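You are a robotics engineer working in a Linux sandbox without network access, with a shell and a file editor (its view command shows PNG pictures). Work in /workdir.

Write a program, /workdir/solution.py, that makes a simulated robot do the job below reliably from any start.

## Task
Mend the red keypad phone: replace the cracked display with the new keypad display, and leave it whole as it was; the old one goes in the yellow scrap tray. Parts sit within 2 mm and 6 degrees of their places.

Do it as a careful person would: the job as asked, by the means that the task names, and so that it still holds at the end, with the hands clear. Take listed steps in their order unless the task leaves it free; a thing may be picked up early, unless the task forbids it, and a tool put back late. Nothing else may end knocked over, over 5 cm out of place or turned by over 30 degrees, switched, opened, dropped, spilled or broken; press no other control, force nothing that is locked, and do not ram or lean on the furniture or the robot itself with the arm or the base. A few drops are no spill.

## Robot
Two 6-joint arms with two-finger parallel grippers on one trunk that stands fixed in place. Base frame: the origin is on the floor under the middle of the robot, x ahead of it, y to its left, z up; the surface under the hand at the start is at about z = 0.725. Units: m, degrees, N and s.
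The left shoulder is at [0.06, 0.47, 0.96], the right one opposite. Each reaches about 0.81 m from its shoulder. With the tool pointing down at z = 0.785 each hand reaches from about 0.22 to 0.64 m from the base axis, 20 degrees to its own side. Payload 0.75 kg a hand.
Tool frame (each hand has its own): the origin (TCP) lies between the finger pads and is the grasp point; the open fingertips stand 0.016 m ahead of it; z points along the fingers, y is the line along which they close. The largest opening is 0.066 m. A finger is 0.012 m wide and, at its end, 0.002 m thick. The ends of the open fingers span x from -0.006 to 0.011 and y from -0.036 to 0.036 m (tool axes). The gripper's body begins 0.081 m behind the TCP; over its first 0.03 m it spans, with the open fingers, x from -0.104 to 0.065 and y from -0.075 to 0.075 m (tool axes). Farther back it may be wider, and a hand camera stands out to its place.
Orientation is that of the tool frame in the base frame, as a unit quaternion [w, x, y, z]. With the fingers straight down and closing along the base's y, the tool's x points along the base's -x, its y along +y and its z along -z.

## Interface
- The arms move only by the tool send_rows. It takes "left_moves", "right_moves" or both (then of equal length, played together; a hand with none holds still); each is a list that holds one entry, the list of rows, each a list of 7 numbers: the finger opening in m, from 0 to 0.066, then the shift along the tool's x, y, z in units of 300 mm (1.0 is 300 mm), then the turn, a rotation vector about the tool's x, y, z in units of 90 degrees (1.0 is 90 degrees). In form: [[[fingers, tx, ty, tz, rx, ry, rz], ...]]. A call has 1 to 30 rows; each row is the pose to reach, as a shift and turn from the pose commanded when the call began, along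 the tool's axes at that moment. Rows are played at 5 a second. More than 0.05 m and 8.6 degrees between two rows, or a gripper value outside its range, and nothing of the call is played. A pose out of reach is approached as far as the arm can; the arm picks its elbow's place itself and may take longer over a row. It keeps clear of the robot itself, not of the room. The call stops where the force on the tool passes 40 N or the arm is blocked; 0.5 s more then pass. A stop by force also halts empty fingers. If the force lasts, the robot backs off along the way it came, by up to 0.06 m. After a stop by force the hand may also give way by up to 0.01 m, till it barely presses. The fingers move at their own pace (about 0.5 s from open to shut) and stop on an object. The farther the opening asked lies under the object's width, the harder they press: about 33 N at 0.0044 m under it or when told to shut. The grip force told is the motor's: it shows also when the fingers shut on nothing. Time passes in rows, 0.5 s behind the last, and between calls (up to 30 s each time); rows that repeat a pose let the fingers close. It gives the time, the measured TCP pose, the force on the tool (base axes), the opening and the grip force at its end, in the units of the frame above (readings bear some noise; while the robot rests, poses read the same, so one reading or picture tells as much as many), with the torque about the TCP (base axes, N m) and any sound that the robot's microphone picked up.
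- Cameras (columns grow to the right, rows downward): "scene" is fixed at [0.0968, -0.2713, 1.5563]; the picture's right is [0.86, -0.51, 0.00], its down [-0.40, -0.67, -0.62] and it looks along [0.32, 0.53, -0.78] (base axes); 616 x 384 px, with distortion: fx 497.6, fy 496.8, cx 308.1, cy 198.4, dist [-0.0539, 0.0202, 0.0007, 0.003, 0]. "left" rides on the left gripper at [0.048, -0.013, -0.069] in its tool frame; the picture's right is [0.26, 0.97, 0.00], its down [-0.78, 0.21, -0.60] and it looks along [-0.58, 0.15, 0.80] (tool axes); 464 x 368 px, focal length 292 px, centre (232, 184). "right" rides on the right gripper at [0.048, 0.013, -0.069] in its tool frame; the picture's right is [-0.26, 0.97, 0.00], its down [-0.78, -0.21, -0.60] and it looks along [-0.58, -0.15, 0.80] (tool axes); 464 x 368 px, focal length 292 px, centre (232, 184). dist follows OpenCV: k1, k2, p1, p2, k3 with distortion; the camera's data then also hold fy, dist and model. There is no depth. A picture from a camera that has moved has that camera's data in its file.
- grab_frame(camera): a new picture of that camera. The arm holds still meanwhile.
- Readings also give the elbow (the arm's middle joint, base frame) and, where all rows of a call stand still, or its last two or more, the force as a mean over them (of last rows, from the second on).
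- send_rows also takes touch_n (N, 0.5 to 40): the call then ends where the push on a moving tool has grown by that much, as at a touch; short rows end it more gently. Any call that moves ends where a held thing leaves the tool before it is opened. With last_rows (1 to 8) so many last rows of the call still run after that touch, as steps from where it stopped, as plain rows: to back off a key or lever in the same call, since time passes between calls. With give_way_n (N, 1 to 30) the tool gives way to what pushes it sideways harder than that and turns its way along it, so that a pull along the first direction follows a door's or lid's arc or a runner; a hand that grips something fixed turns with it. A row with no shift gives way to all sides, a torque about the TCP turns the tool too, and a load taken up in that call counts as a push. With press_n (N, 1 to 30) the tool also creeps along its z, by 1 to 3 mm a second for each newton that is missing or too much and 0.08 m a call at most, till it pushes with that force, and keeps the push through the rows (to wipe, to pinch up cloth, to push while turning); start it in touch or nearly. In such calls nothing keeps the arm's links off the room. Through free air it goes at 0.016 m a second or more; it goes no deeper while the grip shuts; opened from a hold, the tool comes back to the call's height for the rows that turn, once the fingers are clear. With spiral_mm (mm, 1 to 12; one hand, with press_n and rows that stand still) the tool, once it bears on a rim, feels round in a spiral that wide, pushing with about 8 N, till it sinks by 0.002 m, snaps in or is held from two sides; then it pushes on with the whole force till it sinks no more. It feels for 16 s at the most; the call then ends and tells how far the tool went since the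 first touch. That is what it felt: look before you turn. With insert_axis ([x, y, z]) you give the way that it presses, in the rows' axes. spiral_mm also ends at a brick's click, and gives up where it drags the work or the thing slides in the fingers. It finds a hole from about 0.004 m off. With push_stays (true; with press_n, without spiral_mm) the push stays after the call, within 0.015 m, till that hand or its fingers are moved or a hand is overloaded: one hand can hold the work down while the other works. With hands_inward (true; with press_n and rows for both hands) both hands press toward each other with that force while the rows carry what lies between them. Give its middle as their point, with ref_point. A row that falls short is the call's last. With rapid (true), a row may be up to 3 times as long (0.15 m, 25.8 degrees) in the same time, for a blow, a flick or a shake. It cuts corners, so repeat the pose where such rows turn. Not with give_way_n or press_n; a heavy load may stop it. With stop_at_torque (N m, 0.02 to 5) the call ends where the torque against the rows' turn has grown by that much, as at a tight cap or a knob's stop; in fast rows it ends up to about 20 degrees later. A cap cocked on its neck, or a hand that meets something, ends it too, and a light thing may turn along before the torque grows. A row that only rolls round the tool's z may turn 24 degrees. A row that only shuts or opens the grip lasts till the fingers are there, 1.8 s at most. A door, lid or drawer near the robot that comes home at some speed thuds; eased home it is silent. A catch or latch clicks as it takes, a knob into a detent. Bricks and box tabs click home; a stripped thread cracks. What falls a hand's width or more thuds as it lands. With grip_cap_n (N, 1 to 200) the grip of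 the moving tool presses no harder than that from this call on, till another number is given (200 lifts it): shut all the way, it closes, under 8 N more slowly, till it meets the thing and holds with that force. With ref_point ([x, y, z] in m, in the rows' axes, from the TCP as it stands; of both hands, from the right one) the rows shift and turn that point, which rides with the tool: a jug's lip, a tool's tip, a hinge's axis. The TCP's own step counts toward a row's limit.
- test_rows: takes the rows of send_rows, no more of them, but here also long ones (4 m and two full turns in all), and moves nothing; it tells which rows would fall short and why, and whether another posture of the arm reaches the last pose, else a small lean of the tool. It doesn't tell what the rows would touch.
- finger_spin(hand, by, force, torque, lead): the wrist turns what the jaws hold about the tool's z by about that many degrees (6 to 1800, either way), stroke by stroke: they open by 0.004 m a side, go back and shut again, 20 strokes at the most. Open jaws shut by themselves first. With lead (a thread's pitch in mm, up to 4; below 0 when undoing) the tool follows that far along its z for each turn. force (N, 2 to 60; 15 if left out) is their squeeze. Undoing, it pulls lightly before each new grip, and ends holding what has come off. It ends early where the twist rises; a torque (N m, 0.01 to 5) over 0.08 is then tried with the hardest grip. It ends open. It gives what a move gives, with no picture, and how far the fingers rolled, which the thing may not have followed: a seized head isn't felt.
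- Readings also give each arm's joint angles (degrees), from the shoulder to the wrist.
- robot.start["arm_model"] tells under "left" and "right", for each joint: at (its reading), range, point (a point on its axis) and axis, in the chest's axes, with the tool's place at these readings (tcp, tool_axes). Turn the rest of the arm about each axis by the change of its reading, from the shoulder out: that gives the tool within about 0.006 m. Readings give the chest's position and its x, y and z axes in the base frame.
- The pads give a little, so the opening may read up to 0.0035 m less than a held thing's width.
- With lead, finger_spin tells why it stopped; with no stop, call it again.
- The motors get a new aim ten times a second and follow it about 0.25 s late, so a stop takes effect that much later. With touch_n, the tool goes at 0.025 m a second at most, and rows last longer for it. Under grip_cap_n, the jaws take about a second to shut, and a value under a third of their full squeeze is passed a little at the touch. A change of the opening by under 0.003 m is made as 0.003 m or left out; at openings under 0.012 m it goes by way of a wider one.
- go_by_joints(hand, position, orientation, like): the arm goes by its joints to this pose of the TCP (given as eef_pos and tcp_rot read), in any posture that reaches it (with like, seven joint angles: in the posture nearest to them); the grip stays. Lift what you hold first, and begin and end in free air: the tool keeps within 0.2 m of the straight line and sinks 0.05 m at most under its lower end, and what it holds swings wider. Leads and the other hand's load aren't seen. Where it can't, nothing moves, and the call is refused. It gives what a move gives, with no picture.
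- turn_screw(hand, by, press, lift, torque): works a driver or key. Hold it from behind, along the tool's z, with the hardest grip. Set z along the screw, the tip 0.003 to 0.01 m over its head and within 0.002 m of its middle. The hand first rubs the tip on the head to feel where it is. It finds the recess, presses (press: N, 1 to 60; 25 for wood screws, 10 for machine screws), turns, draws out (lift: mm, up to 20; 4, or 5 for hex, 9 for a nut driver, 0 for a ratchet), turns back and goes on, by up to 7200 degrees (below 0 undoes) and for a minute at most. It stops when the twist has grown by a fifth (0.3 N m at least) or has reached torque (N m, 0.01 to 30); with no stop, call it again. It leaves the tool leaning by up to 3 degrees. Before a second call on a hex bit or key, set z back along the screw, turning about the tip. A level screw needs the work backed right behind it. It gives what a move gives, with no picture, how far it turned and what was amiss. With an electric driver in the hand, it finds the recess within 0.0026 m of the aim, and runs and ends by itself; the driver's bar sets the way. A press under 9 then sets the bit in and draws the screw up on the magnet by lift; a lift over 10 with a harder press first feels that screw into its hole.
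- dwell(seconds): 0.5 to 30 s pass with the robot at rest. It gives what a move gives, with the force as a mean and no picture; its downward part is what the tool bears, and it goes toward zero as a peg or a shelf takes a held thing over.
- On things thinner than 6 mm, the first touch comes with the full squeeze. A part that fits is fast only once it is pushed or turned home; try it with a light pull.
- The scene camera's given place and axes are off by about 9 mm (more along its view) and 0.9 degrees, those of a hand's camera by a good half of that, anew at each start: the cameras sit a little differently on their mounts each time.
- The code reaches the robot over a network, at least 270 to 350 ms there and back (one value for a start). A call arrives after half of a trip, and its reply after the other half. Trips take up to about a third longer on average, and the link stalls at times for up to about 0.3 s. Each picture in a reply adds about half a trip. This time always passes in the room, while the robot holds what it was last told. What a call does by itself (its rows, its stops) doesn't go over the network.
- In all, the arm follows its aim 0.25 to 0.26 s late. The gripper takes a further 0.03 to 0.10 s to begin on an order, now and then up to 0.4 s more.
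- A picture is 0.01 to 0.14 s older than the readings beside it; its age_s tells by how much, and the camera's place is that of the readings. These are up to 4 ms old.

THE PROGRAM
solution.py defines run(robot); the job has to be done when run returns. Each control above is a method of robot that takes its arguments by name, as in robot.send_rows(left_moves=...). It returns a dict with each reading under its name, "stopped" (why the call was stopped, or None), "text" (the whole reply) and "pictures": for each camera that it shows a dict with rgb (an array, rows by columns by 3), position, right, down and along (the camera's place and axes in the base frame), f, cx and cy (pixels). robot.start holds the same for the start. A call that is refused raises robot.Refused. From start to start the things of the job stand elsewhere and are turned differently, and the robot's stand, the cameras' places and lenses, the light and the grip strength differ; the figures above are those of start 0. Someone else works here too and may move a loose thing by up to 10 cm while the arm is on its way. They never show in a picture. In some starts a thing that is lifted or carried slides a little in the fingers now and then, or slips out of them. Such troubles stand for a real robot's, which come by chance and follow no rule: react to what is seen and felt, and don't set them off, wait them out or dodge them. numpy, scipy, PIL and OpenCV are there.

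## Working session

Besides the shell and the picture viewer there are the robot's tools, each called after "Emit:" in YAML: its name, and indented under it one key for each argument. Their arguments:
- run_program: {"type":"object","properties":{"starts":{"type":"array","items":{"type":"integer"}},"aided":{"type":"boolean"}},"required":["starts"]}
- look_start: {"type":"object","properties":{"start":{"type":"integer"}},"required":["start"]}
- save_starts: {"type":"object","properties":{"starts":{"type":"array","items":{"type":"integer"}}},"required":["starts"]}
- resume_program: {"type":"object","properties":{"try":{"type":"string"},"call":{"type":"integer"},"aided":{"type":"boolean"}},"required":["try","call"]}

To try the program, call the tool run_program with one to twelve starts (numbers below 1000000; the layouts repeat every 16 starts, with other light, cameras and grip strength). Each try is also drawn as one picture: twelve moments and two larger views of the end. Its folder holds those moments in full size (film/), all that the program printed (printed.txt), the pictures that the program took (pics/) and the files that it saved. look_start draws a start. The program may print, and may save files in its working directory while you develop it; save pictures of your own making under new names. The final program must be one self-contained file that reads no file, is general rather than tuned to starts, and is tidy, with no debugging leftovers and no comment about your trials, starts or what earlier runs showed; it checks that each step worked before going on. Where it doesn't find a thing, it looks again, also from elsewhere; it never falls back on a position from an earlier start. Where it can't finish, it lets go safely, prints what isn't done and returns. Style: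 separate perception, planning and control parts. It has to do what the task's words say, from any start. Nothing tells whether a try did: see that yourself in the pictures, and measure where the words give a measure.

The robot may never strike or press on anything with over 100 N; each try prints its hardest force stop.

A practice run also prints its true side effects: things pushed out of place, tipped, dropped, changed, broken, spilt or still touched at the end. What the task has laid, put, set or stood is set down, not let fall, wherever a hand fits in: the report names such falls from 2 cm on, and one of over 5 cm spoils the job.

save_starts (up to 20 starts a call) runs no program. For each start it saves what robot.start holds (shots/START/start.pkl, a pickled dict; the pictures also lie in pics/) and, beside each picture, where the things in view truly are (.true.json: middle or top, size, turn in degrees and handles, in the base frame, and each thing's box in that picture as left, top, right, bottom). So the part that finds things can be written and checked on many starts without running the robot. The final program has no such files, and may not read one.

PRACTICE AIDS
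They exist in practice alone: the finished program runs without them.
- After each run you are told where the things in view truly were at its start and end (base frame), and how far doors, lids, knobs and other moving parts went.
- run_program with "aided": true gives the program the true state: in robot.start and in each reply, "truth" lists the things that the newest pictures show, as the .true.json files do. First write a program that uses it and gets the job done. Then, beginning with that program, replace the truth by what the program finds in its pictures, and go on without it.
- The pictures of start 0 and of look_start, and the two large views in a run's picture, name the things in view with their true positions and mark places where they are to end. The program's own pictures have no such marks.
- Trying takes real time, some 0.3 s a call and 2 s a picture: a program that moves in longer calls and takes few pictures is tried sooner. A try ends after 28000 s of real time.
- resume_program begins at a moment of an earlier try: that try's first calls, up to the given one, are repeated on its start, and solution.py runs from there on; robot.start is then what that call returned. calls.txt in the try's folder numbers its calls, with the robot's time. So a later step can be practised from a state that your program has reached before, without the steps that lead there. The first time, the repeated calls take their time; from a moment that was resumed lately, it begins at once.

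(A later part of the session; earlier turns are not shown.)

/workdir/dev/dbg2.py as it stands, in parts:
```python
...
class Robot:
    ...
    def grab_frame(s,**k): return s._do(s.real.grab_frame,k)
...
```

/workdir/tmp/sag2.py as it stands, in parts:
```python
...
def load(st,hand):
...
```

View /workdir/tmp/m.png

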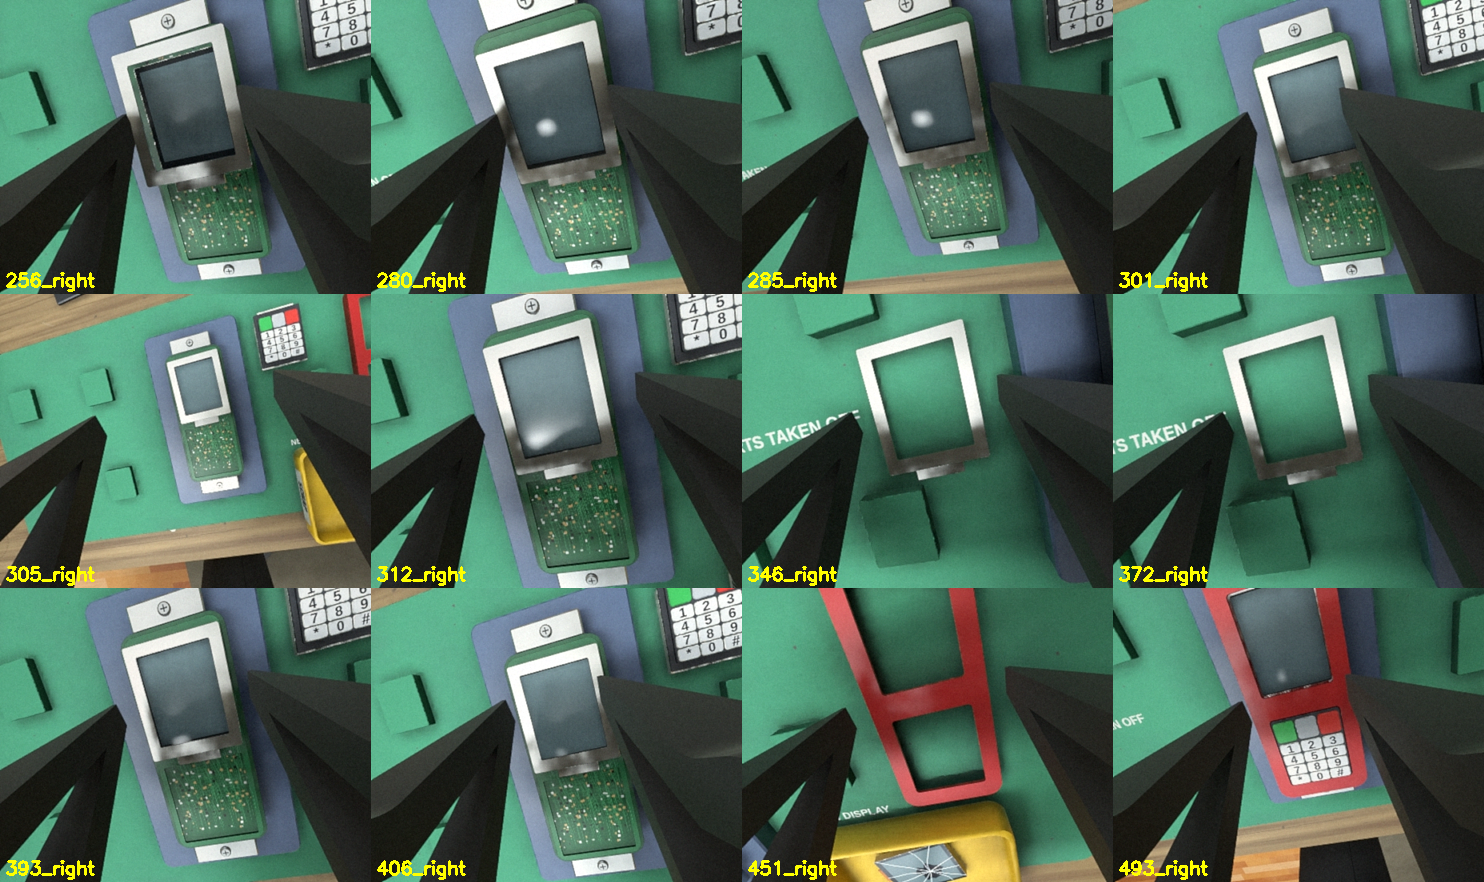

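```bash
cd /workdir; sed -n 1330,1885p solution.py
```

```text
    # Moving

    def move(self, *tips, pace=20.0, free=True):
        self.arm.move([self.bearings.joints_for(tip, self.arm.joints) for tip in tips], pace, free)

    def trace(self, steps):
        """Goes through steps of a fingertip pose and a force to push with."""
        path = [self.bearings.joints_for(tip, self.arm.joints) for tip, _ in steps]
        self.arm.trace(path, [self.bearings.bench[:3, :3] @ force for _, force in steps])

    def lowest(self, tip):
        """The height of the lowest point of the fingers and of what they hold, with the fingertips at `tip`."""
        points = block(-FINGER_HALF, FINGER_HALF, self.arm.opening / 2, 0.0, 0.0)
        if self.held:
            points = np.vstack([points, apply(self.grasp, self.held.corners)])
        return apply(tip, points)[:, 2].min()

    def rise(self, height=TRAVEL_HEIGHT, pace=8.0):
        """Goes straight up till the fingers and what they hold are at a height."""
        goal = shift(z=height - self.lowest(self.tip())) @ self.tip()
        for _ in range(5):
            if self.lowest(self.tip()) > height - 3:
                return
            self.move(goal, pace=pace)
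        raise Trouble(f"the {self.name} hand does not come up")

    def jump_over(self, tip):
        self.arm.jump_to(self.bearings.posture_for(shift(z=40) @ tip))

    def reach_across(self, tip):
        """Goes to a pose in the air with the wrist bent up, so that the fingers can point at the other hand."""
        self.arm.jump_to(self.bearings.posture_for(tip, WRIST_UP))

    def travel(self, tip):
        """Goes, clear of all on the mat, to a pose or to over it."""
        goal = shift(z=max(0.0, TRAVEL_HEIGHT - self.lowest(tip))) @ tip
        if abs(self.bearings.posture_for(goal)[5] - self.arm.joints[5]) > 120 or self.arm.joints[4] < WRIST_UP / 5:
            self.rise(TRAVEL_HEIGHT + 40)
            self.jump_over(goal)
        self.rise()
        self.move(goal)

    def settle(self, tip, tolerance, tries=6):
        """Moves till the fingertips are within `tolerance` (mm and degrees, bench axes) of a pose, or held up."""
        aim, held_up = tip, 0
        for count in range(tries):
            self.arm.approach(self.bearings.joints_for(aim, self.arm.joints))
            miss = gap(self.tip(), tip)
            held_up = held_up + 1 if miss[2] > 2.5 else 0
            if (np.abs(miss) < tolerance).all() or held_up == 2:
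                break
            aim = offset(aim, -np.clip(miss, -1.5, 1.5) / (count + 2))

    def go_and_look(self, tip):
        """Goes to a viewpoint, with the fingers wide open."""
        if not self.at_work:
            self.jump_over(tip)
            self.at_work = True
        self.rise()
        self.arm.fingers = WIDE_OPEN
        self.travel(tip)

    def retire(self, ahead=340.0, aside=0.8):
        """Goes up and aside, out of the other arm's way."""
        kin = self.arm.kin
        if self.at_work:
            self.rise(110.0, pace=20.0)
        tip = shift(ahead, aside * kin.shoulder[1], kin.shoulder[2] + 20) @ turn(y=180)
        self.arm.jump_to(kin.joints_for(tip, RETIRED_POSTURE))
        self.at_work = False

    # Handling

    def hover(self, part, where, grip):
        """Brings the open fingers over a part that lies near `where`; returns its pose, at once if it lies much otherwise."""
        self.rise()
        self.arm.fingers = grip.opening
        self.travel(grip.on(where, HOVER))
        expected, where = where, self.see(part, where, 20)
        off = np.abs(gap(self.tip(), grip.on(where, HOVER)))
        if (off[:3].max() > 6 or off[3:].max() > 4) and alike(where, expected):
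            self.move(grip.on(where, HOVER), pace=10.0)
            where = self.see(part, where, 20)
        return where

    def close_in(self, part, where, grip):
        """Brings the open fingers down round a part; returns its pose."""
        self.settle(grip.on(where, part.size[2] + 2), (2, 1.8, 2, 1, 1, 1))
        where = self.see(part, where)
        trim, limits, tolerance = self.trim, (6, 3, 3, 3), GRIP_TOLERANCE.copy()
        if not near_seat(part, where):
            trim, limits, tolerance[2] = 0.0, (6, 3), max(tolerance[2], (part.flank - grip.foot - LEAST_BITE) / 3)
        for hopeless in limits:
            self.settle(grip.on(where, trim), GRIP_TOLERANCE, tries=8)
            where = self.see(part, where)
            off = (np.abs(gap(self.tip(), grip.on(where, trim))) / tolerance).max()
            if off < 1.3 or off > hopeless:
                break
        if off > 3:
            raise Snag(f"the fingers do not get round the {part.name}")
        return where

    def take(self, part, where, grip):
        """Grips the part over which the hand hovers, and lifts it."""
        where = self.close_in(part, where, grip)
        self.held, self.pinch, self.grasp = part, grip.pinch, inverse(self.tip()) @ where
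        self.squeeze()
        if not self.holds():
            if near_seat(part, where):
                self.trim = np.clip(self.trim + 0.4 * np.sign(self.arm.opening - grip.pinch.width), -0.8, 1.2)
            raise Snag(f"the fingers shut beside the {part.name}")
        gripped = self.tip()
        self.move(shift(z=13) @ gripped, pace=3.0, free=False)
        if gap(self.tip(), gripped)[2] < 3:
            self.let_go()
            if part.rails and near_seat(part, where) and grip.pinch is part.pinches[0]:
                self.pry(part, where, grip)
            raise Snag(f"the {part.name} does not come off")
        self.rise(self.lowest(gripped) + 13, pace=3.0)
        self.see_held()

    def take_over(self, part, where, grip):
        """Closes in on the face of a part that the other hand holds up near `where`, and grips it."""
        self.arm.fingers = grip.opening
        for height in (STANDOFF, 25, 12, -1.5, -1.5, -1.5):
            goal = where @ shift(z=height) @ grip.tip
            if height == STANDOFF:
                self.reach_across(goal)
            self.settle(goal, (1.5, 1.5, 1.5, 1, 1, 1), tries=3)
            where = self.measure(part, where, ASKEW, (28, 28, 0) if height == STANDOFF else (6, 6, 0), 0.45)
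            if where is None:
                raise Trouble(f"the {part.name} is not seen in the other hand")
            if (np.abs(gap(self.tip(), where @ shift(z=-1.5) @ grip.tip)) < 2.2).all():
                self.held, self.pinch, self.grasp = part, grip.pinch, inverse(self.tip()) @ where
                self.squeeze()
                return self.check_hold()
        raise Trouble(f"the fingers do not get round the {part.name}")

    def stand_back(self):
        """Opens the fingers, draws them back the way they point, and retires."""
        self.held = None
        self.arm.set_fingers(self.arm.opening + 12)
        self.move(self.tip() @ shift(z=-STANDOFF), pace=8.0)
        self.retire()

    def squeeze(self):
        for force in (FIRST_TOUCH, SQUEEZE):
            self.arm.set_fingers(0, grip_cap_n=force)

    def pry(self, part, where, grip):
        """Loosens a wedged part: pinches one side of it against the far side of the phone's body and rolls that side up."""
        def at(side, roll):
            return (shift(part.seat[0, 3], -side * BODY_HALF, BODY_FLANK - part.foot) @ turn(x=side * roll)
                    @ shift(y=side * (BODY_HALF + part.size[1] / 2) / 2) @ grip.tip)

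        side = max((-1, 1), key=lambda side: self.arm.kin.spare_reach(self.bearings.bench @ at(side, 12)))
        self.arm.fingers = WIDE_OPEN
        for height, tolerance in ((12, 2.0), (0, (1.8, 0.8, 0.5, 1, 1, 1))):
            self.see(part, where, 10)
            self.settle(shift(z=height) @ at(side, 6), tolerance)
        self.squeeze()
        try:
            self.move(at(side, 12), pace=1.5, free=False)
        finally:
            self.arm.set_fingers(WIDE_OPEN)

    def let_go(self):
        """Opens the fingers and lifts them off the part; returns where it should lie."""
        where = self.tip() @ self.grasp
        if self.holds():
            self.arm.relax()
        self.held = None
        self.arm.set_fingers(self.pinch.width + RELEASE)
        self.rise(self.lowest(self.tip()) + HOVER, pace=5.0)
        return where

    def carry(self, place):
        """Brings the held part over a place."""
        self.travel(place @ inverse(self.grasp))
        self.see_held()

    def set_down(self, place):
        """Lowers the held part from over `place` till it rests there, and lets go."""
        tip = place @ inverse(self.grasp)
        self.settle(shift(z=10) @ tip, (2, 1.5, 2, 1, 1, 1), tries=2)
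        self.move(shift(z=3) @ tip, pace=4.0, free=False)
        for depth in (1, 3, 5, 7):
            self.move(shift(z=-depth) @ tip, pace=2.0, free=False)
            if gap(self.tip(), tip)[2] > 1.5 - depth:
                break
        part, where = self.held, self.let_go()
        return shift(z=apply(where, part.corners)[:, 2].min() - part.upright(level(where))[2, 3]) @ level(where)

    def insert(self, flush):
        """Works the held part into its place in the phone, far end first, and lets go.

        It is set down tilted and short of its place, swept from side to side till that end
        drops between the walls, slid home and laid flat.
        """
        part = self.held
        short, home = -1.6 * part.slide, 0.4 * part.slide
        down, along = np.array([0.0, 0.0, -1.0]), np.array([part.slide, 0.0, 0.0])

        def at(x, y=0.0, z=0.0, pitch=part.tilt, yaw=0.0):
            rise = part.size[0] / 2 * np.sin(np.radians(pitch))
            return part.seat @ shift(x, y, z + rise) @ turn(y=pitch, z=yaw) @ inverse(self.grasp)

        self.travel(at(short, z=part.depth + 8))
        self.see_held()
        for _ in range(4):
            self.move(at(short, z=part.depth + 8), pace=8.0)
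            self.see_held()
            self.settle(at(short, z=part.depth + 3), (1.0, 1.0, 1.2, 0.5, 0.7, 0.35))
            self.see_held()
            self.trace([(at(short, z=z), down * 2 * (z < 0.1)) for z in np.linspace(part.depth + 2, 0, 6)]
                       + [(at(short, y), down * 2.5) for y in 1.8 * np.sin(np.arange(1, 13) * np.pi / 6)]
                       + [(at(x), down * 2.5 + along) for x in (short / 2, 0, home, home)])
            heights = corner_heights(part, self.see_held()) - flush
            if heights[2:].max() < 0.6 * part.depth:
                break
        pitches = np.r_[np.linspace(part.tilt, 0, 13)[1:], np.zeros(5)]
        self.trace([(at(home, 0.5 * np.sin(i * np.pi / 2), 0.0, pitch, 0.4 * np.sin(i * np.pi / 3)), down * 4 + along)
                    for i, pitch in enumerate(pitches)])
        return self.let_go()

    def press(self, part, where, grip):
        """Pushes a part home with a fingertip on each of its sides. Tells whether it snapped."""
        corner = np.clip(grip.lean / 4, -1, 1) * FINGER_HALF * grip.tip[0, 0]
        touch = level(where) @ shift(corner, 0, part.size[2] - part.foot) @ grip.tip
        self.arm.fingers = 2 * part.rails - FINGER_THICK
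        self.move(shift(z=10) @ touch)
        self.settle(shift(z=3.5) @ touch, (1.5, 0.8, 1.5, 0.7, 1.5, 1.5))
        snaps = self.arm.snaps
        self.trace([(shift(z=z) @ touch, np.zeros(3)) for z in (2, 1, 0)])
        for force in (8, 14, 19, 24, 28):
            self.trace([(shift(z=-0.6) @ touch, np.array([0, 0, -force * share])) for share in (0.8, 1, 1)])
            if self.arm.snaps > snaps:
                break
        self.rise(self.lowest(touch) + HOVER, pace=5.0)
        return self.arm.snaps > snaps


# --------------------------------------------------------------------- job

LOOKOUTS = [(0, -130), (0, 130), (0, 0), (-70, -220), (70, -220), (70, -80), (-70, -80), (-70, 80), (70, 80),
            (70, 220), (-70, 220)]
ASIDES = np.array([(0, 0), (0, 0), (0, 0), (20, 15), (-20, -15), (0, 0), (15, -25), (-15, 25)])
UNDER = {BEZEL: NEW_DISPLAY, COVER: KEYS}
FLUSH, UNSNAPPED = 0.7, 2.2
MOST_TROUBLES = 14


class Repair:
    """The steps of the job, and what is known of where the loose things are."""

    def __init__(self, robot):
        self.robot = robot
        self.places = {part: part.seat for part in (COVER, KEYS, BEZEL, OLD_DISPLAY)}
        self.hands = [Hand(robot, name, self.places) for name in ("left", "right")]
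        self.unsure = {NEW_DISPLAY, TRAY}
        self.flush = {}
        self.searches = 0
        self.plan = Planner(self.hands, self.places)
        self.to_do = ([(self.survey, TRAY, "find the {}"), (self.survey, NEW_DISPLAY, "find the {}")]
                      + [(self.take_off, part, "take off the {}") for part in (COVER, KEYS, BEZEL)]
                      + [(self.scrap, OLD_DISPLAY, "lay the {} in the scrap tray")]
                      + [(self.fit, part, "fit the {}") for part in (NEW_DISPLAY, BEZEL, KEYS, COVER)])

    # Finding things

    def overviews(self):
        """Pictures of the table: the first at hand, then others with the arms in one place after another."""
        yield View(self.robot.start["pictures"]["scene"])
        for ahead, aside in ((340, 0.8), (300, 1.3), (420, 1.2), (330, 0.45)):
            for hand in self.hands:
                hand.retire(ahead, aside)
            for camera in ("scene", "left", "right"):
                yield View(self.robot.grab_frame(camera=camera)["pictures"][camera])

    def find_phone(self):
        for view in self.overviews():
            found, score = view.sweep(phone_edges, inverse(view.camera) @ shift(450, 0, TABLE_HEIGHT), 320, 4.0)[0]
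            if score < 0.6:
                continue
            for hand in self.hands:
                hand.bearings = Bearings(hand.arm.kin, view.camera @ found)
            plan = self.plan.fitting(COVER, COVER.seat)
            if plan and self.bring_in(plan[0].hand):
                return
        raise Trouble("the phone is not to be found")

    def worker(self):
        return next((hand for hand in self.hands if hand.at_work), None)

    def bring_in(self, hand):
        """Brings a hand over the phone, the other one out of its way. Tells whether it has its bearings."""
        other = next(h for h in self.hands if h is not hand)
        if not hand.at_work:
            other.retire()
        if other.bearings.sightings and not hand.bearings.sightings:
            hand.bearings = Bearings(hand.arm.kin, other.bearings.bench)
        first = not hand.bearings.sightings and not other.bearings.sightings
        for point, distance in (((0, 0, 0), 110), ((0, 45, 0), 150), ((0, -45, 0), 130)):
            tip = self.plan.viewpoint(hand, point, distance)
            if tip is not None:
                hand.go_and_look(tip)
                vice = hand.find_bench(first) if hand.calibrate() else None
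                if vice is not None:
                    tip = inverse(vice) @ hand.tip()
                    allowance = np.inf if first else 3 if hand.bearings.sightings else 35
                    if np.linalg.norm((apply(vice, VICE.points) - VICE.points)[:, :2], axis=1).max() > allowance:
                        self.follow(shift(*vice[:2, 3]) @ turn(z=heading(vice)))
                    hand.take_bearings(tip)
                    return True
        hand.retire()
        return False

    def follow(self, moved):
        """Takes the bench's frame along with a vice that has moved; the mat and what lies on it stay behind."""
        for hand in self.hands:
            hand.bearings.follow(moved)
        self.plan.mat = inverse(moved) @ self.plan.mat
        self.places.update({thing: inverse(moved) @ where for thing, where in self.places.items() if not in_phone(where)})

    def use(self, hand):
        if not hand.at_work and not self.bring_in(hand):
            raise Trouble(f"the {hand.name} hand does not get its bearings")

    def locate(self, thing):
        """Where a thing is. If that is in doubt, it is looked for from one place after another, each time a little aside."""
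        if thing not in self.unsure:
            return self.places[thing]
        others = [where for other, where in self.places.items()
                  if other not in self.unsure and not in_phone(where) and TRAY not in (thing, other)]
        aside, self.searches = ASIDES[self.searches % len(ASIDES)], self.searches + 1
        for point in ([self.places[thing][:2, 3]] if thing in self.places else []) + LOOKOUTS:
            point = point + aside
            hands = sorted(self.hands, key=lambda hand: not hand.at_work)
            hand = next((hand for hand in hands if self.plan.viewpoint(hand, (*point, 0), 130) is not None), None)
            if hand is None:
                continue
            self.use(hand)
            tip = self.plan.viewpoint(hand, (*point, 0), 130)
            if tip is None:
                continue
            hand.go_and_look(tip)
            view = hand.picture()
            where = spot(view, inverse(hand.camera()), thing, point, others, thing in self.places)
            if where is not None:
                self.unsure.discard(thing)
                self.places[thing] = where
                return where
        raise Trouble(f"the {thing.name} is not to be found")

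    def confirm(self, hand, thing, guess, span=6):
        """Looks at a thing from where the hand is. Tells whether it was seen near `guess`."""
        where = hand.measure(thing, guess, RESTING, (span, span, 0))
        self.places[thing] = guess if where is None else where
        if where is None:
            self.unsure.add(thing)
        return where is not None

    # Handling things

    def reach_for(self, part, plan):
        """Brings a hand over a part as `plan` has it; returns the grip and the place to go to, or None and None.

        The plan is made anew once that hand has its bearings, and whenever the part is seen to lie otherwise.
        """
        for tries in range(6):
            expected = self.locate(part)
            grip, place = plan(part, expected) or (None, None)
            if grip is None:
                return None, None
            if not grip.hand.at_work:
                self.use(grip.hand)
                continue
            where = self.places[part] = grip.hand.hover(part, expected, grip)
            if part is not NEW_DISPLAY and height_over_seat(part, where) < 1.4:
                self.flush.setdefault(part, corner_heights(part, where))
            if alike(where, expected, np.array([3.5, 3.5, 3, 4, 4, 6]) * max(1, tries - 1)):
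                return grip, place
        raise Trouble(f"the {part.name} is never seen the same way twice")

    def take(self, part, grip):
        try:
            grip.hand.take(part, self.places[part], grip)
        except Snag:
            self.plan.snags.append(grip.on(self.places[part]))
            raise
        self.plan.snags.clear()

    def flush_of(self, part):
        """How a part's corners read when it is home, as the first close look in the phone has told."""
        return self.flush.get(OLD_DISPLAY if part is NEW_DISPLAY else part, 0.3)

    def height(self, part):
        return height_over_seat(part, self.places[part], self.flush_of(part))

    def put_down(self, hand, place):
        part = hand.held
        if not self.confirm(hand, part, hand.set_down(place), 8):
            raise Trouble(f"the {part.name} is not where it was set down")

    def pass_on(self, part, giver):
        """Turns a part over by passing it to the other hand. Returns that hand's grip, and the spot to lay the part on."""
        grip, place = self.plan.taking(part, giver, giver.pinch) or (None, None)
        if grip is None:
            raise Trouble(f"no hand can take the {part.name} over")
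        where, taker = self.plan.meeting(giver, grip), grip.hand
        giver.rise(TRAVEL_HEIGHT + 40)
        giver.reach_across(where @ inverse(giver.grasp))
        try:
            taker.take_over(part, giver.see_held(), grip)
        except Trouble:
            taker.stand_back()
            raise
        giver.at_work, taker.at_work, self.places[part] = False, True, place
        giver.stand_back()
        return grip, place

    def park(self, part):
        """Lays a part face up on a free spot of the mat. If it cannot be taken, something that hems it in is moved instead."""
        neighbours = self.plan.in_the_way(part)
        for moved in [part] + neighbours if len(self.plan.snags) < 3 else neighbours + [part]:
            for hand in self.hands:
                if face_down(self.locate(moved)) and not hand.bearings.sightings:
                    self.use(hand)
            grip, place = self.reach_for(moved, self.plan.parking)
            if grip:
                self.take(moved, grip)
                if face_down(self.places[moved]):
                    grip, place = self.pass_on(moved, grip.hand)
                    self.unsure.add(moved)
                grip.hand.carry(place)
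                self.put_down(grip.hand, place)
                break
        if not grip or moved is not part:
            raise Trouble(f"no hand can lay the {part.name} aside")

    def pick_up(self, part, plan):
        """Takes a part in the grip that `plan` gives; where there is none, by way of the mat."""
        for _ in range(3):
            grip, _ = self.reach_for(part, plan)
            if grip:
                self.take(part, grip)
                return grip
            self.park(part)
        raise Trouble(f"no hand can take the {part.name} where it has to go")

    # The steps: each looks at how things stand and does what is left, so it can be taken again

    def survey(self, thing):
        if not self.worker():
            self.find_phone()
        self.locate(thing)

    def take_off(self, part):
        where = self.locate(part)
        if where[2, 3] > 3 or slant(where) > 3 or face_down(where):
            self.park(part)

    def scrap(self, part):
        if in_tray(part, self.locate(part), self.locate(TRAY)):
            return
        hand = self.pick_up(part, self.plan.scrapping).hand
        place = self.plan.place_in_tray(part, hand)
        for _ in range(2):
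            if place is None:
                raise Trouble(f"the {part.name} cannot be laid in the tray from this grip")
            hand.carry(place)
            if not self.confirm(hand, TRAY, self.places[TRAY], 12):
                raise Trouble("the scrap tray is not where it was")
            aimed, place = place, self.plan.place_in_tray(part, hand)
            if place is not None and np.abs(gap(place, aimed)).max() < 15:
                break
        self.put_down(hand, aimed if place is None else place)
        self.confirm(hand, TRAY, self.places[TRAY], 12)
        if not in_tray(part, self.places[part], self.locate(TRAY)):
            raise Trouble(f"the {part.name} is not in the tray")

    def fit(self, part):
        """Puts a part in the phone. One that only seems to stand high is left to the next snap to decide."""
        if UNDER.get(part) in self.unsure:
            self.take_off(part)
            self.fit(UNDER[part])
        grip, most = None, UNSNAPPED if part.rails else FLUSH
        for _ in range(3):
            if near_seat(part, self.locate(part)) and not (grip and self.height(part) < most):
                grip = self.reach_for(part, self.plan.fitting)[0]
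            if grip and self.height(part) < most:
                break
            grip = self.pick_up(part, self.plan.fitting)
            self.places[part] = grip.hand.see(part, grip.hand.insert(self.flush_of(part)))
        allowed = UNSNAPPED
        if part.rails and self.height(part) < UNSNAPPED:
            allowed = 1.5 * FLUSH if grip.hand.press(part, self.places[part], grip) else FLUSH
            self.places[part] = grip.hand.see(part, self.places[part])
        if self.height(part) > allowed:
            if part.rails:
                self.unsure.add(UNDER[part])
            raise Trouble(f"the {part.name} does not go home")

    # Keeping at it

    def unload(self):
        """Frees the working hand: puts what it still holds back where it took it, and rises."""
        hand = self.worker()
        if hand and hand.held:
            part = hand.held
            self.unsure.add(part)
            if hand.holds():
                hand.travel(self.places[part] @ inverse(hand.grasp))
                self.places[part] = hand.set_down(self.places[part])
            else:
                self.places[part] = hand.let_go()
        if hand:
            hand.rise()

    def carry_out(self):
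        troubles, smooth = 0, True
        while self.to_do and troubles <= MOST_TROUBLES:
            step, thing, _ = self.to_do[0]
            try:
                self.unload()
                if not smooth and self.worker():
                    self.bring_in(self.worker())
                step(thing)
                self.to_do.pop(0)
                self.plan.mishaps.clear()
                smooth = True
            except (Trouble, ValueError, cv2.error) as trouble:
                print(f"trouble: {trouble}")
                troubles, smooth = troubles + 1, False
                self.unsure.add(thing)
                self.plan.mishaps += [hand.tip() for hand in self.hands if hand.at_work]

    def withdraw(self):
        for _ in range(3):
            try:
                self.unload()
                if self.worker():
                    self.worker().retire()
                return
            except Trouble as trouble:
                print(f"trouble: {trouble}")


def run(robot):
    repair = Repair(robot)
    try:
        repair.carry_out()
    finally:
        repair.withdraw()
    for _, thing, words in repair.to_do:
        print("not done:", words.format(thing.name))
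```

```bash
cd /workdir; P=runs/093_start541; for n in 285 301 393 406 408 493; do python3 -c "
import json;d=json.load(open('$P/pics/${n}_right.json'));print($n,{k:v for k,v in d.items() if k in ('time_s','age_s','call','time')}, list(d)[:14])"; done; grep -n grab_frame $P/calls.txt | awk '{print $1,$2}' | sed 's/.*://' | tr '\n' ';' | cut -c1-1500
```

```text
285 {'age_s': 0.091} ['position', 'right', 'down', 'along', 'f', 'cx', 'cy', 'age_s']
301 {'age_s': 0.091} ['position', 'right', 'down', 'along', 'f', 'cx', 'cy', 'age_s']
393 {'age_s': 0.087} ['position', 'right', 'down', 'along', 'f', 'cx', 'cy', 'age_s']
406 {'age_s': 0.073} ['position', 'right', 'down', 'along', 'f', 'cx', 'cy', 'age_s']
408 {'age_s': 0.082} ['position', 'right', 'down', 'along', 'f', 'cx', 'cy', 'age_s']
493 {'age_s': 0.074} ['position', 'right', 'down', 'along', 'f', 'cx', 'cy', 'age_s']
4 7.6;5 8.5;7 12.7;9 15.1;11 21.8;15 26.4;22 35.1;26 42.3;29 47.5;38 61.6;41 68.0;45 72.5;55 84.7;59 92.3;62 97.0;71 110.8;74 116.1;78 120.8;85 129.2;89 136.6;91 139.6;101 155.1;104 160.4;108 164.9;115 173.3;119 181.0;122 188.1;123 188.7;132 202.7;133 203.3;136 210.6;138 213.0;141 217.2;143 219.6;147 224.1;154 232.4;158 239.3;161 244.1;163 246.6;170 254.8;172 260.9;177 270.8;179 273.8;181 276.5;185 281.3;210 313.3;214 320.1;217 325.2;219 328.1;223 332.8;225 338.8;227 341.1;231 345.7;233 351.8;235 354.3;239 358.8;241 364.8;246 374.9;261 397.1;263 399.9;265 402.7;267 406.5;271 411.2;275 415.9;279 423.5;281 426.5;290 440.7;293 446.2;295 450.5;297 453.6;299 456.4;303 460.9;328 492.7;332 499.9;335 505.2;337 507.9;341 513.1;343 519.1;348 529.5;360 546.3;362 549.3;364 551.8;371 560.2;375 565.0;379 571.9;382 577.4;384 579.6;388 584.4;390 590.5;395 600.9;397 604.8;399 607.4;403 612.0;410 620.1;414 627.6;417 633.3;419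 635.6;423 640.2;425 646.3;430 656.4;443 674.7;
```

```bash
cd /workdir; cat > solution.py <<'E'
def run(robot):
    r = robot.grab_frame(camera="right")
    for t in r.get("truth", []):
        if any(w in str(t.get("name", t)) for w in ("bezel", "new keypad")):
            print(t)
E
```

```text
(no output)
```

Emit:
resume_program:
  try: "runs/093_start541"
  call: 261
  aided: true

```text
start 541: the program ran to its end; ended at 398 s after 1 calls; force stops 0; side effects: none; picture: runs/094_start541/film.png
truly, at the start (base frame, m): new keypad display middle [0.417, -0.125, 0.738], turned -90.0 degrees; grey keypad middle [0.392, -0.03, 0.763], turned -90.0 degrees; keypad phone body middle [0.42, -0.03, 0.753], turned -90.0 degrees; red front cover middle [0.42, -0.03, 0.76], turned -90.0 degrees; cracked display middle [0.441, -0.03, 0.758], turned -90.0 degrees; scrap top [0.331, -0.156, 0.733], turned -179.0 degrees; yellow scrap tray middle [0.331, -0.156, 0.74], turned -179.0 degrees; phone vice middle [0.42, -0.03, 0.742], turned -90.0 degrees; green repair mat middle [0.42, -0.03, 0.73], turned -90.0 degrees; charger switch middle [0.575, -0.35, 0.747], turned to -12.0 degrees (shut -12.0, open 12.0); red screwdriver middle [0.62, -0.187, 0.732], turned -86.0 degrees; battery charger middle [0.62, -0.32, 0.737], turned -90.0 degrees; spare battery middle [0.624, -0.105, 0.727], turned -88.0 degrees; spare battery middle [0.6, 0.065, 0.727], turned -84.0 degrees; spare battery middle [0.612, -0.02, 0.727], turned -93.0 degrees
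truly, at the end (base frame, m): new keypad display middle [0.441, -0.031, 0.758], turned -90.0 degrees; white key board middle [0.472, -0.107, 0.732], turned -90.0 degrees; grey keypad middle [0.472, -0.107, 0.736], turned -90.0 degrees; keypad phone body middle [0.42, -0.03, 0.753], turned -90.0 degrees; steel display bezel middle [0.441, -0.031, 0.761], turned -89.0 degrees; red front cover middle [0.44, -0.186, 0.733], turned -90.0 degrees; cracked display middle [0.333, -0.152, 0.735], turned -167.0 degrees; scrap top [0.331, -0.156, 0.733], turned -179.0 degrees; phone vice middle [0.42, -0.03, 0.742], turned -90.0 degrees; green repair mat middle [0.42, -0.03, 0.73], turned -90.0 degrees; yellow scrap tray middle [0.331, -0.156, 0.74], turned -179.0 degrees; spare battery middle [0.612, -0.02, 0.727], turned -93.0 degrees; spare battery middle [0.6, 0.065, 0.727], turned -84.0 degrees; spare battery middle [0.624, -0.105, 0.727], turned -88.0 degrees; red screwdriver middle [0.62, -0.187, 0.732], turned -86.0 degrees; yellow cleaning sponge middle [0.715, 0.015, 0.733]
truly, parts that move: charger switch turns from -12 (shut) to 12 (open) degrees: -12 at the start, -12 to -12 on the way, -12 at the end; stand rest turns from -15 (shut) to 30 (open) degrees: 0 at the start, 0 to 0 on the way, 0 at the end
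{'name': 'new keypad display', 'centre': [0.441, -0.031, 0.758], 'size': [0.036, 0.051, 0.005], 'yaw': -90.0, 'tilt': 0, 'foot_top_z': [0.755, 0.76]}
{'name': 'steel display bezel', 'centre': [0.441, -0.031, 0.761], 'size': [0.042, 0.057, 0.004], 'yaw': -89.0, 'tilt': 0, 'foot_top_z': [0.759, 0.763]}
```

Emit:
resume_program:
  try: "runs/093_start541"
  call: 360
  aided: true

```text
start 541: the program ran to its end; ended at 547 s after 1 calls; force stops 0; side effects: none; picture: runs/095_start541/film.png
truly, at the start (base frame, m): new keypad display middle [0.417, -0.125, 0.738], turned -90.0 degrees; grey keypad middle [0.392, -0.03, 0.763], turned -90.0 degrees; keypad phone body middle [0.42, -0.03, 0.753], turned -90.0 degrees; red front cover middle [0.42, -0.03, 0.76], turned -90.0 degrees; cracked display middle [0.441, -0.03, 0.758], turned -90.0 degrees; scrap top [0.331, -0.156, 0.733], turned -179.0 degrees; yellow scrap tray middle [0.331, -0.156, 0.74], turned -179.0 degrees; phone vice middle [0.42, -0.03, 0.742], turned -90.0 degrees; green repair mat middle [0.42, -0.03, 0.73], turned -90.0 degrees; charger switch middle [0.575, -0.35, 0.747], turned to -12.0 degrees (shut -12.0, open 12.0); red screwdriver middle [0.62, -0.187, 0.732], turned -86.0 degrees; battery charger middle [0.62, -0.32, 0.737], turned -90.0 degrees; spare battery middle [0.624, -0.105, 0.727], turned -88.0 degrees; spare battery middle [0.6, 0.065, 0.727], turned -84.0 degrees; spare battery middle [0.612, -0.02, 0.727], turned -93.0 degrees
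truly, at the end (base frame, m): new keypad display middle [0.441, -0.03, 0.758], turned -90.0 degrees; white key board middle [0.472, -0.107, 0.732], turned -90.0 degrees; grey keypad middle [0.472, -0.107, 0.736], turned -90.0 degrees; keypad phone body middle [0.419, -0.03, 0.753], turned -90.0 degrees; steel display bezel middle [0.441, -0.03, 0.76], turned -90.0 degrees; red front cover middle [0.44, -0.186, 0.733], turned -90.0 degrees; cracked display middle [0.333, -0.152, 0.735], turned -167.0 degrees; scrap top [0.331, -0.156, 0.733], turned -179.0 degrees; phone vice middle [0.419, -0.03, 0.742], turned -90.0 degrees; green repair mat middle [0.42, -0.03, 0.73], turned -90.0 degrees; yellow scrap tray middle [0.331, -0.156, 0.74], turned -179.0 degrees; spare battery middle [0.612, -0.02, 0.727], turned -93.0 degrees; spare battery middle [0.6, 0.065, 0.727], turned -84.0 degrees; spare battery middle [0.624, -0.105, 0.727], turned -88.0 degrees; red screwdriver middle [0.62, -0.187, 0.732], turned -86.0 degrees; yellow cleaning sponge middle [0.715, 0.015, 0.733]
truly, parts that move: charger switch turns from -12 (shut) to 12 (open) degrees: -12 at the start, -12 to -12 on the way, -12 at the end
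{'name': 'new keypad display', 'centre': [0.441, -0.03, 0.758], 'size': [0.036, 0.051, 0.005], 'yaw': -90.0, 'tilt': 0, 'foot_top_z': [0.755, 0.76]}
{'name': 'steel display bezel', 'centre': [0.441, -0.03, 0.76], 'size': [0.042, 0.057, 0.004], 'yaw': -90.0, 'tilt': 0, 'foot_top_z': [0.758, 0.761]}
```

```bash
cd /workdir; cp old/final_c.py solution.py
```

```text
(no output)
```

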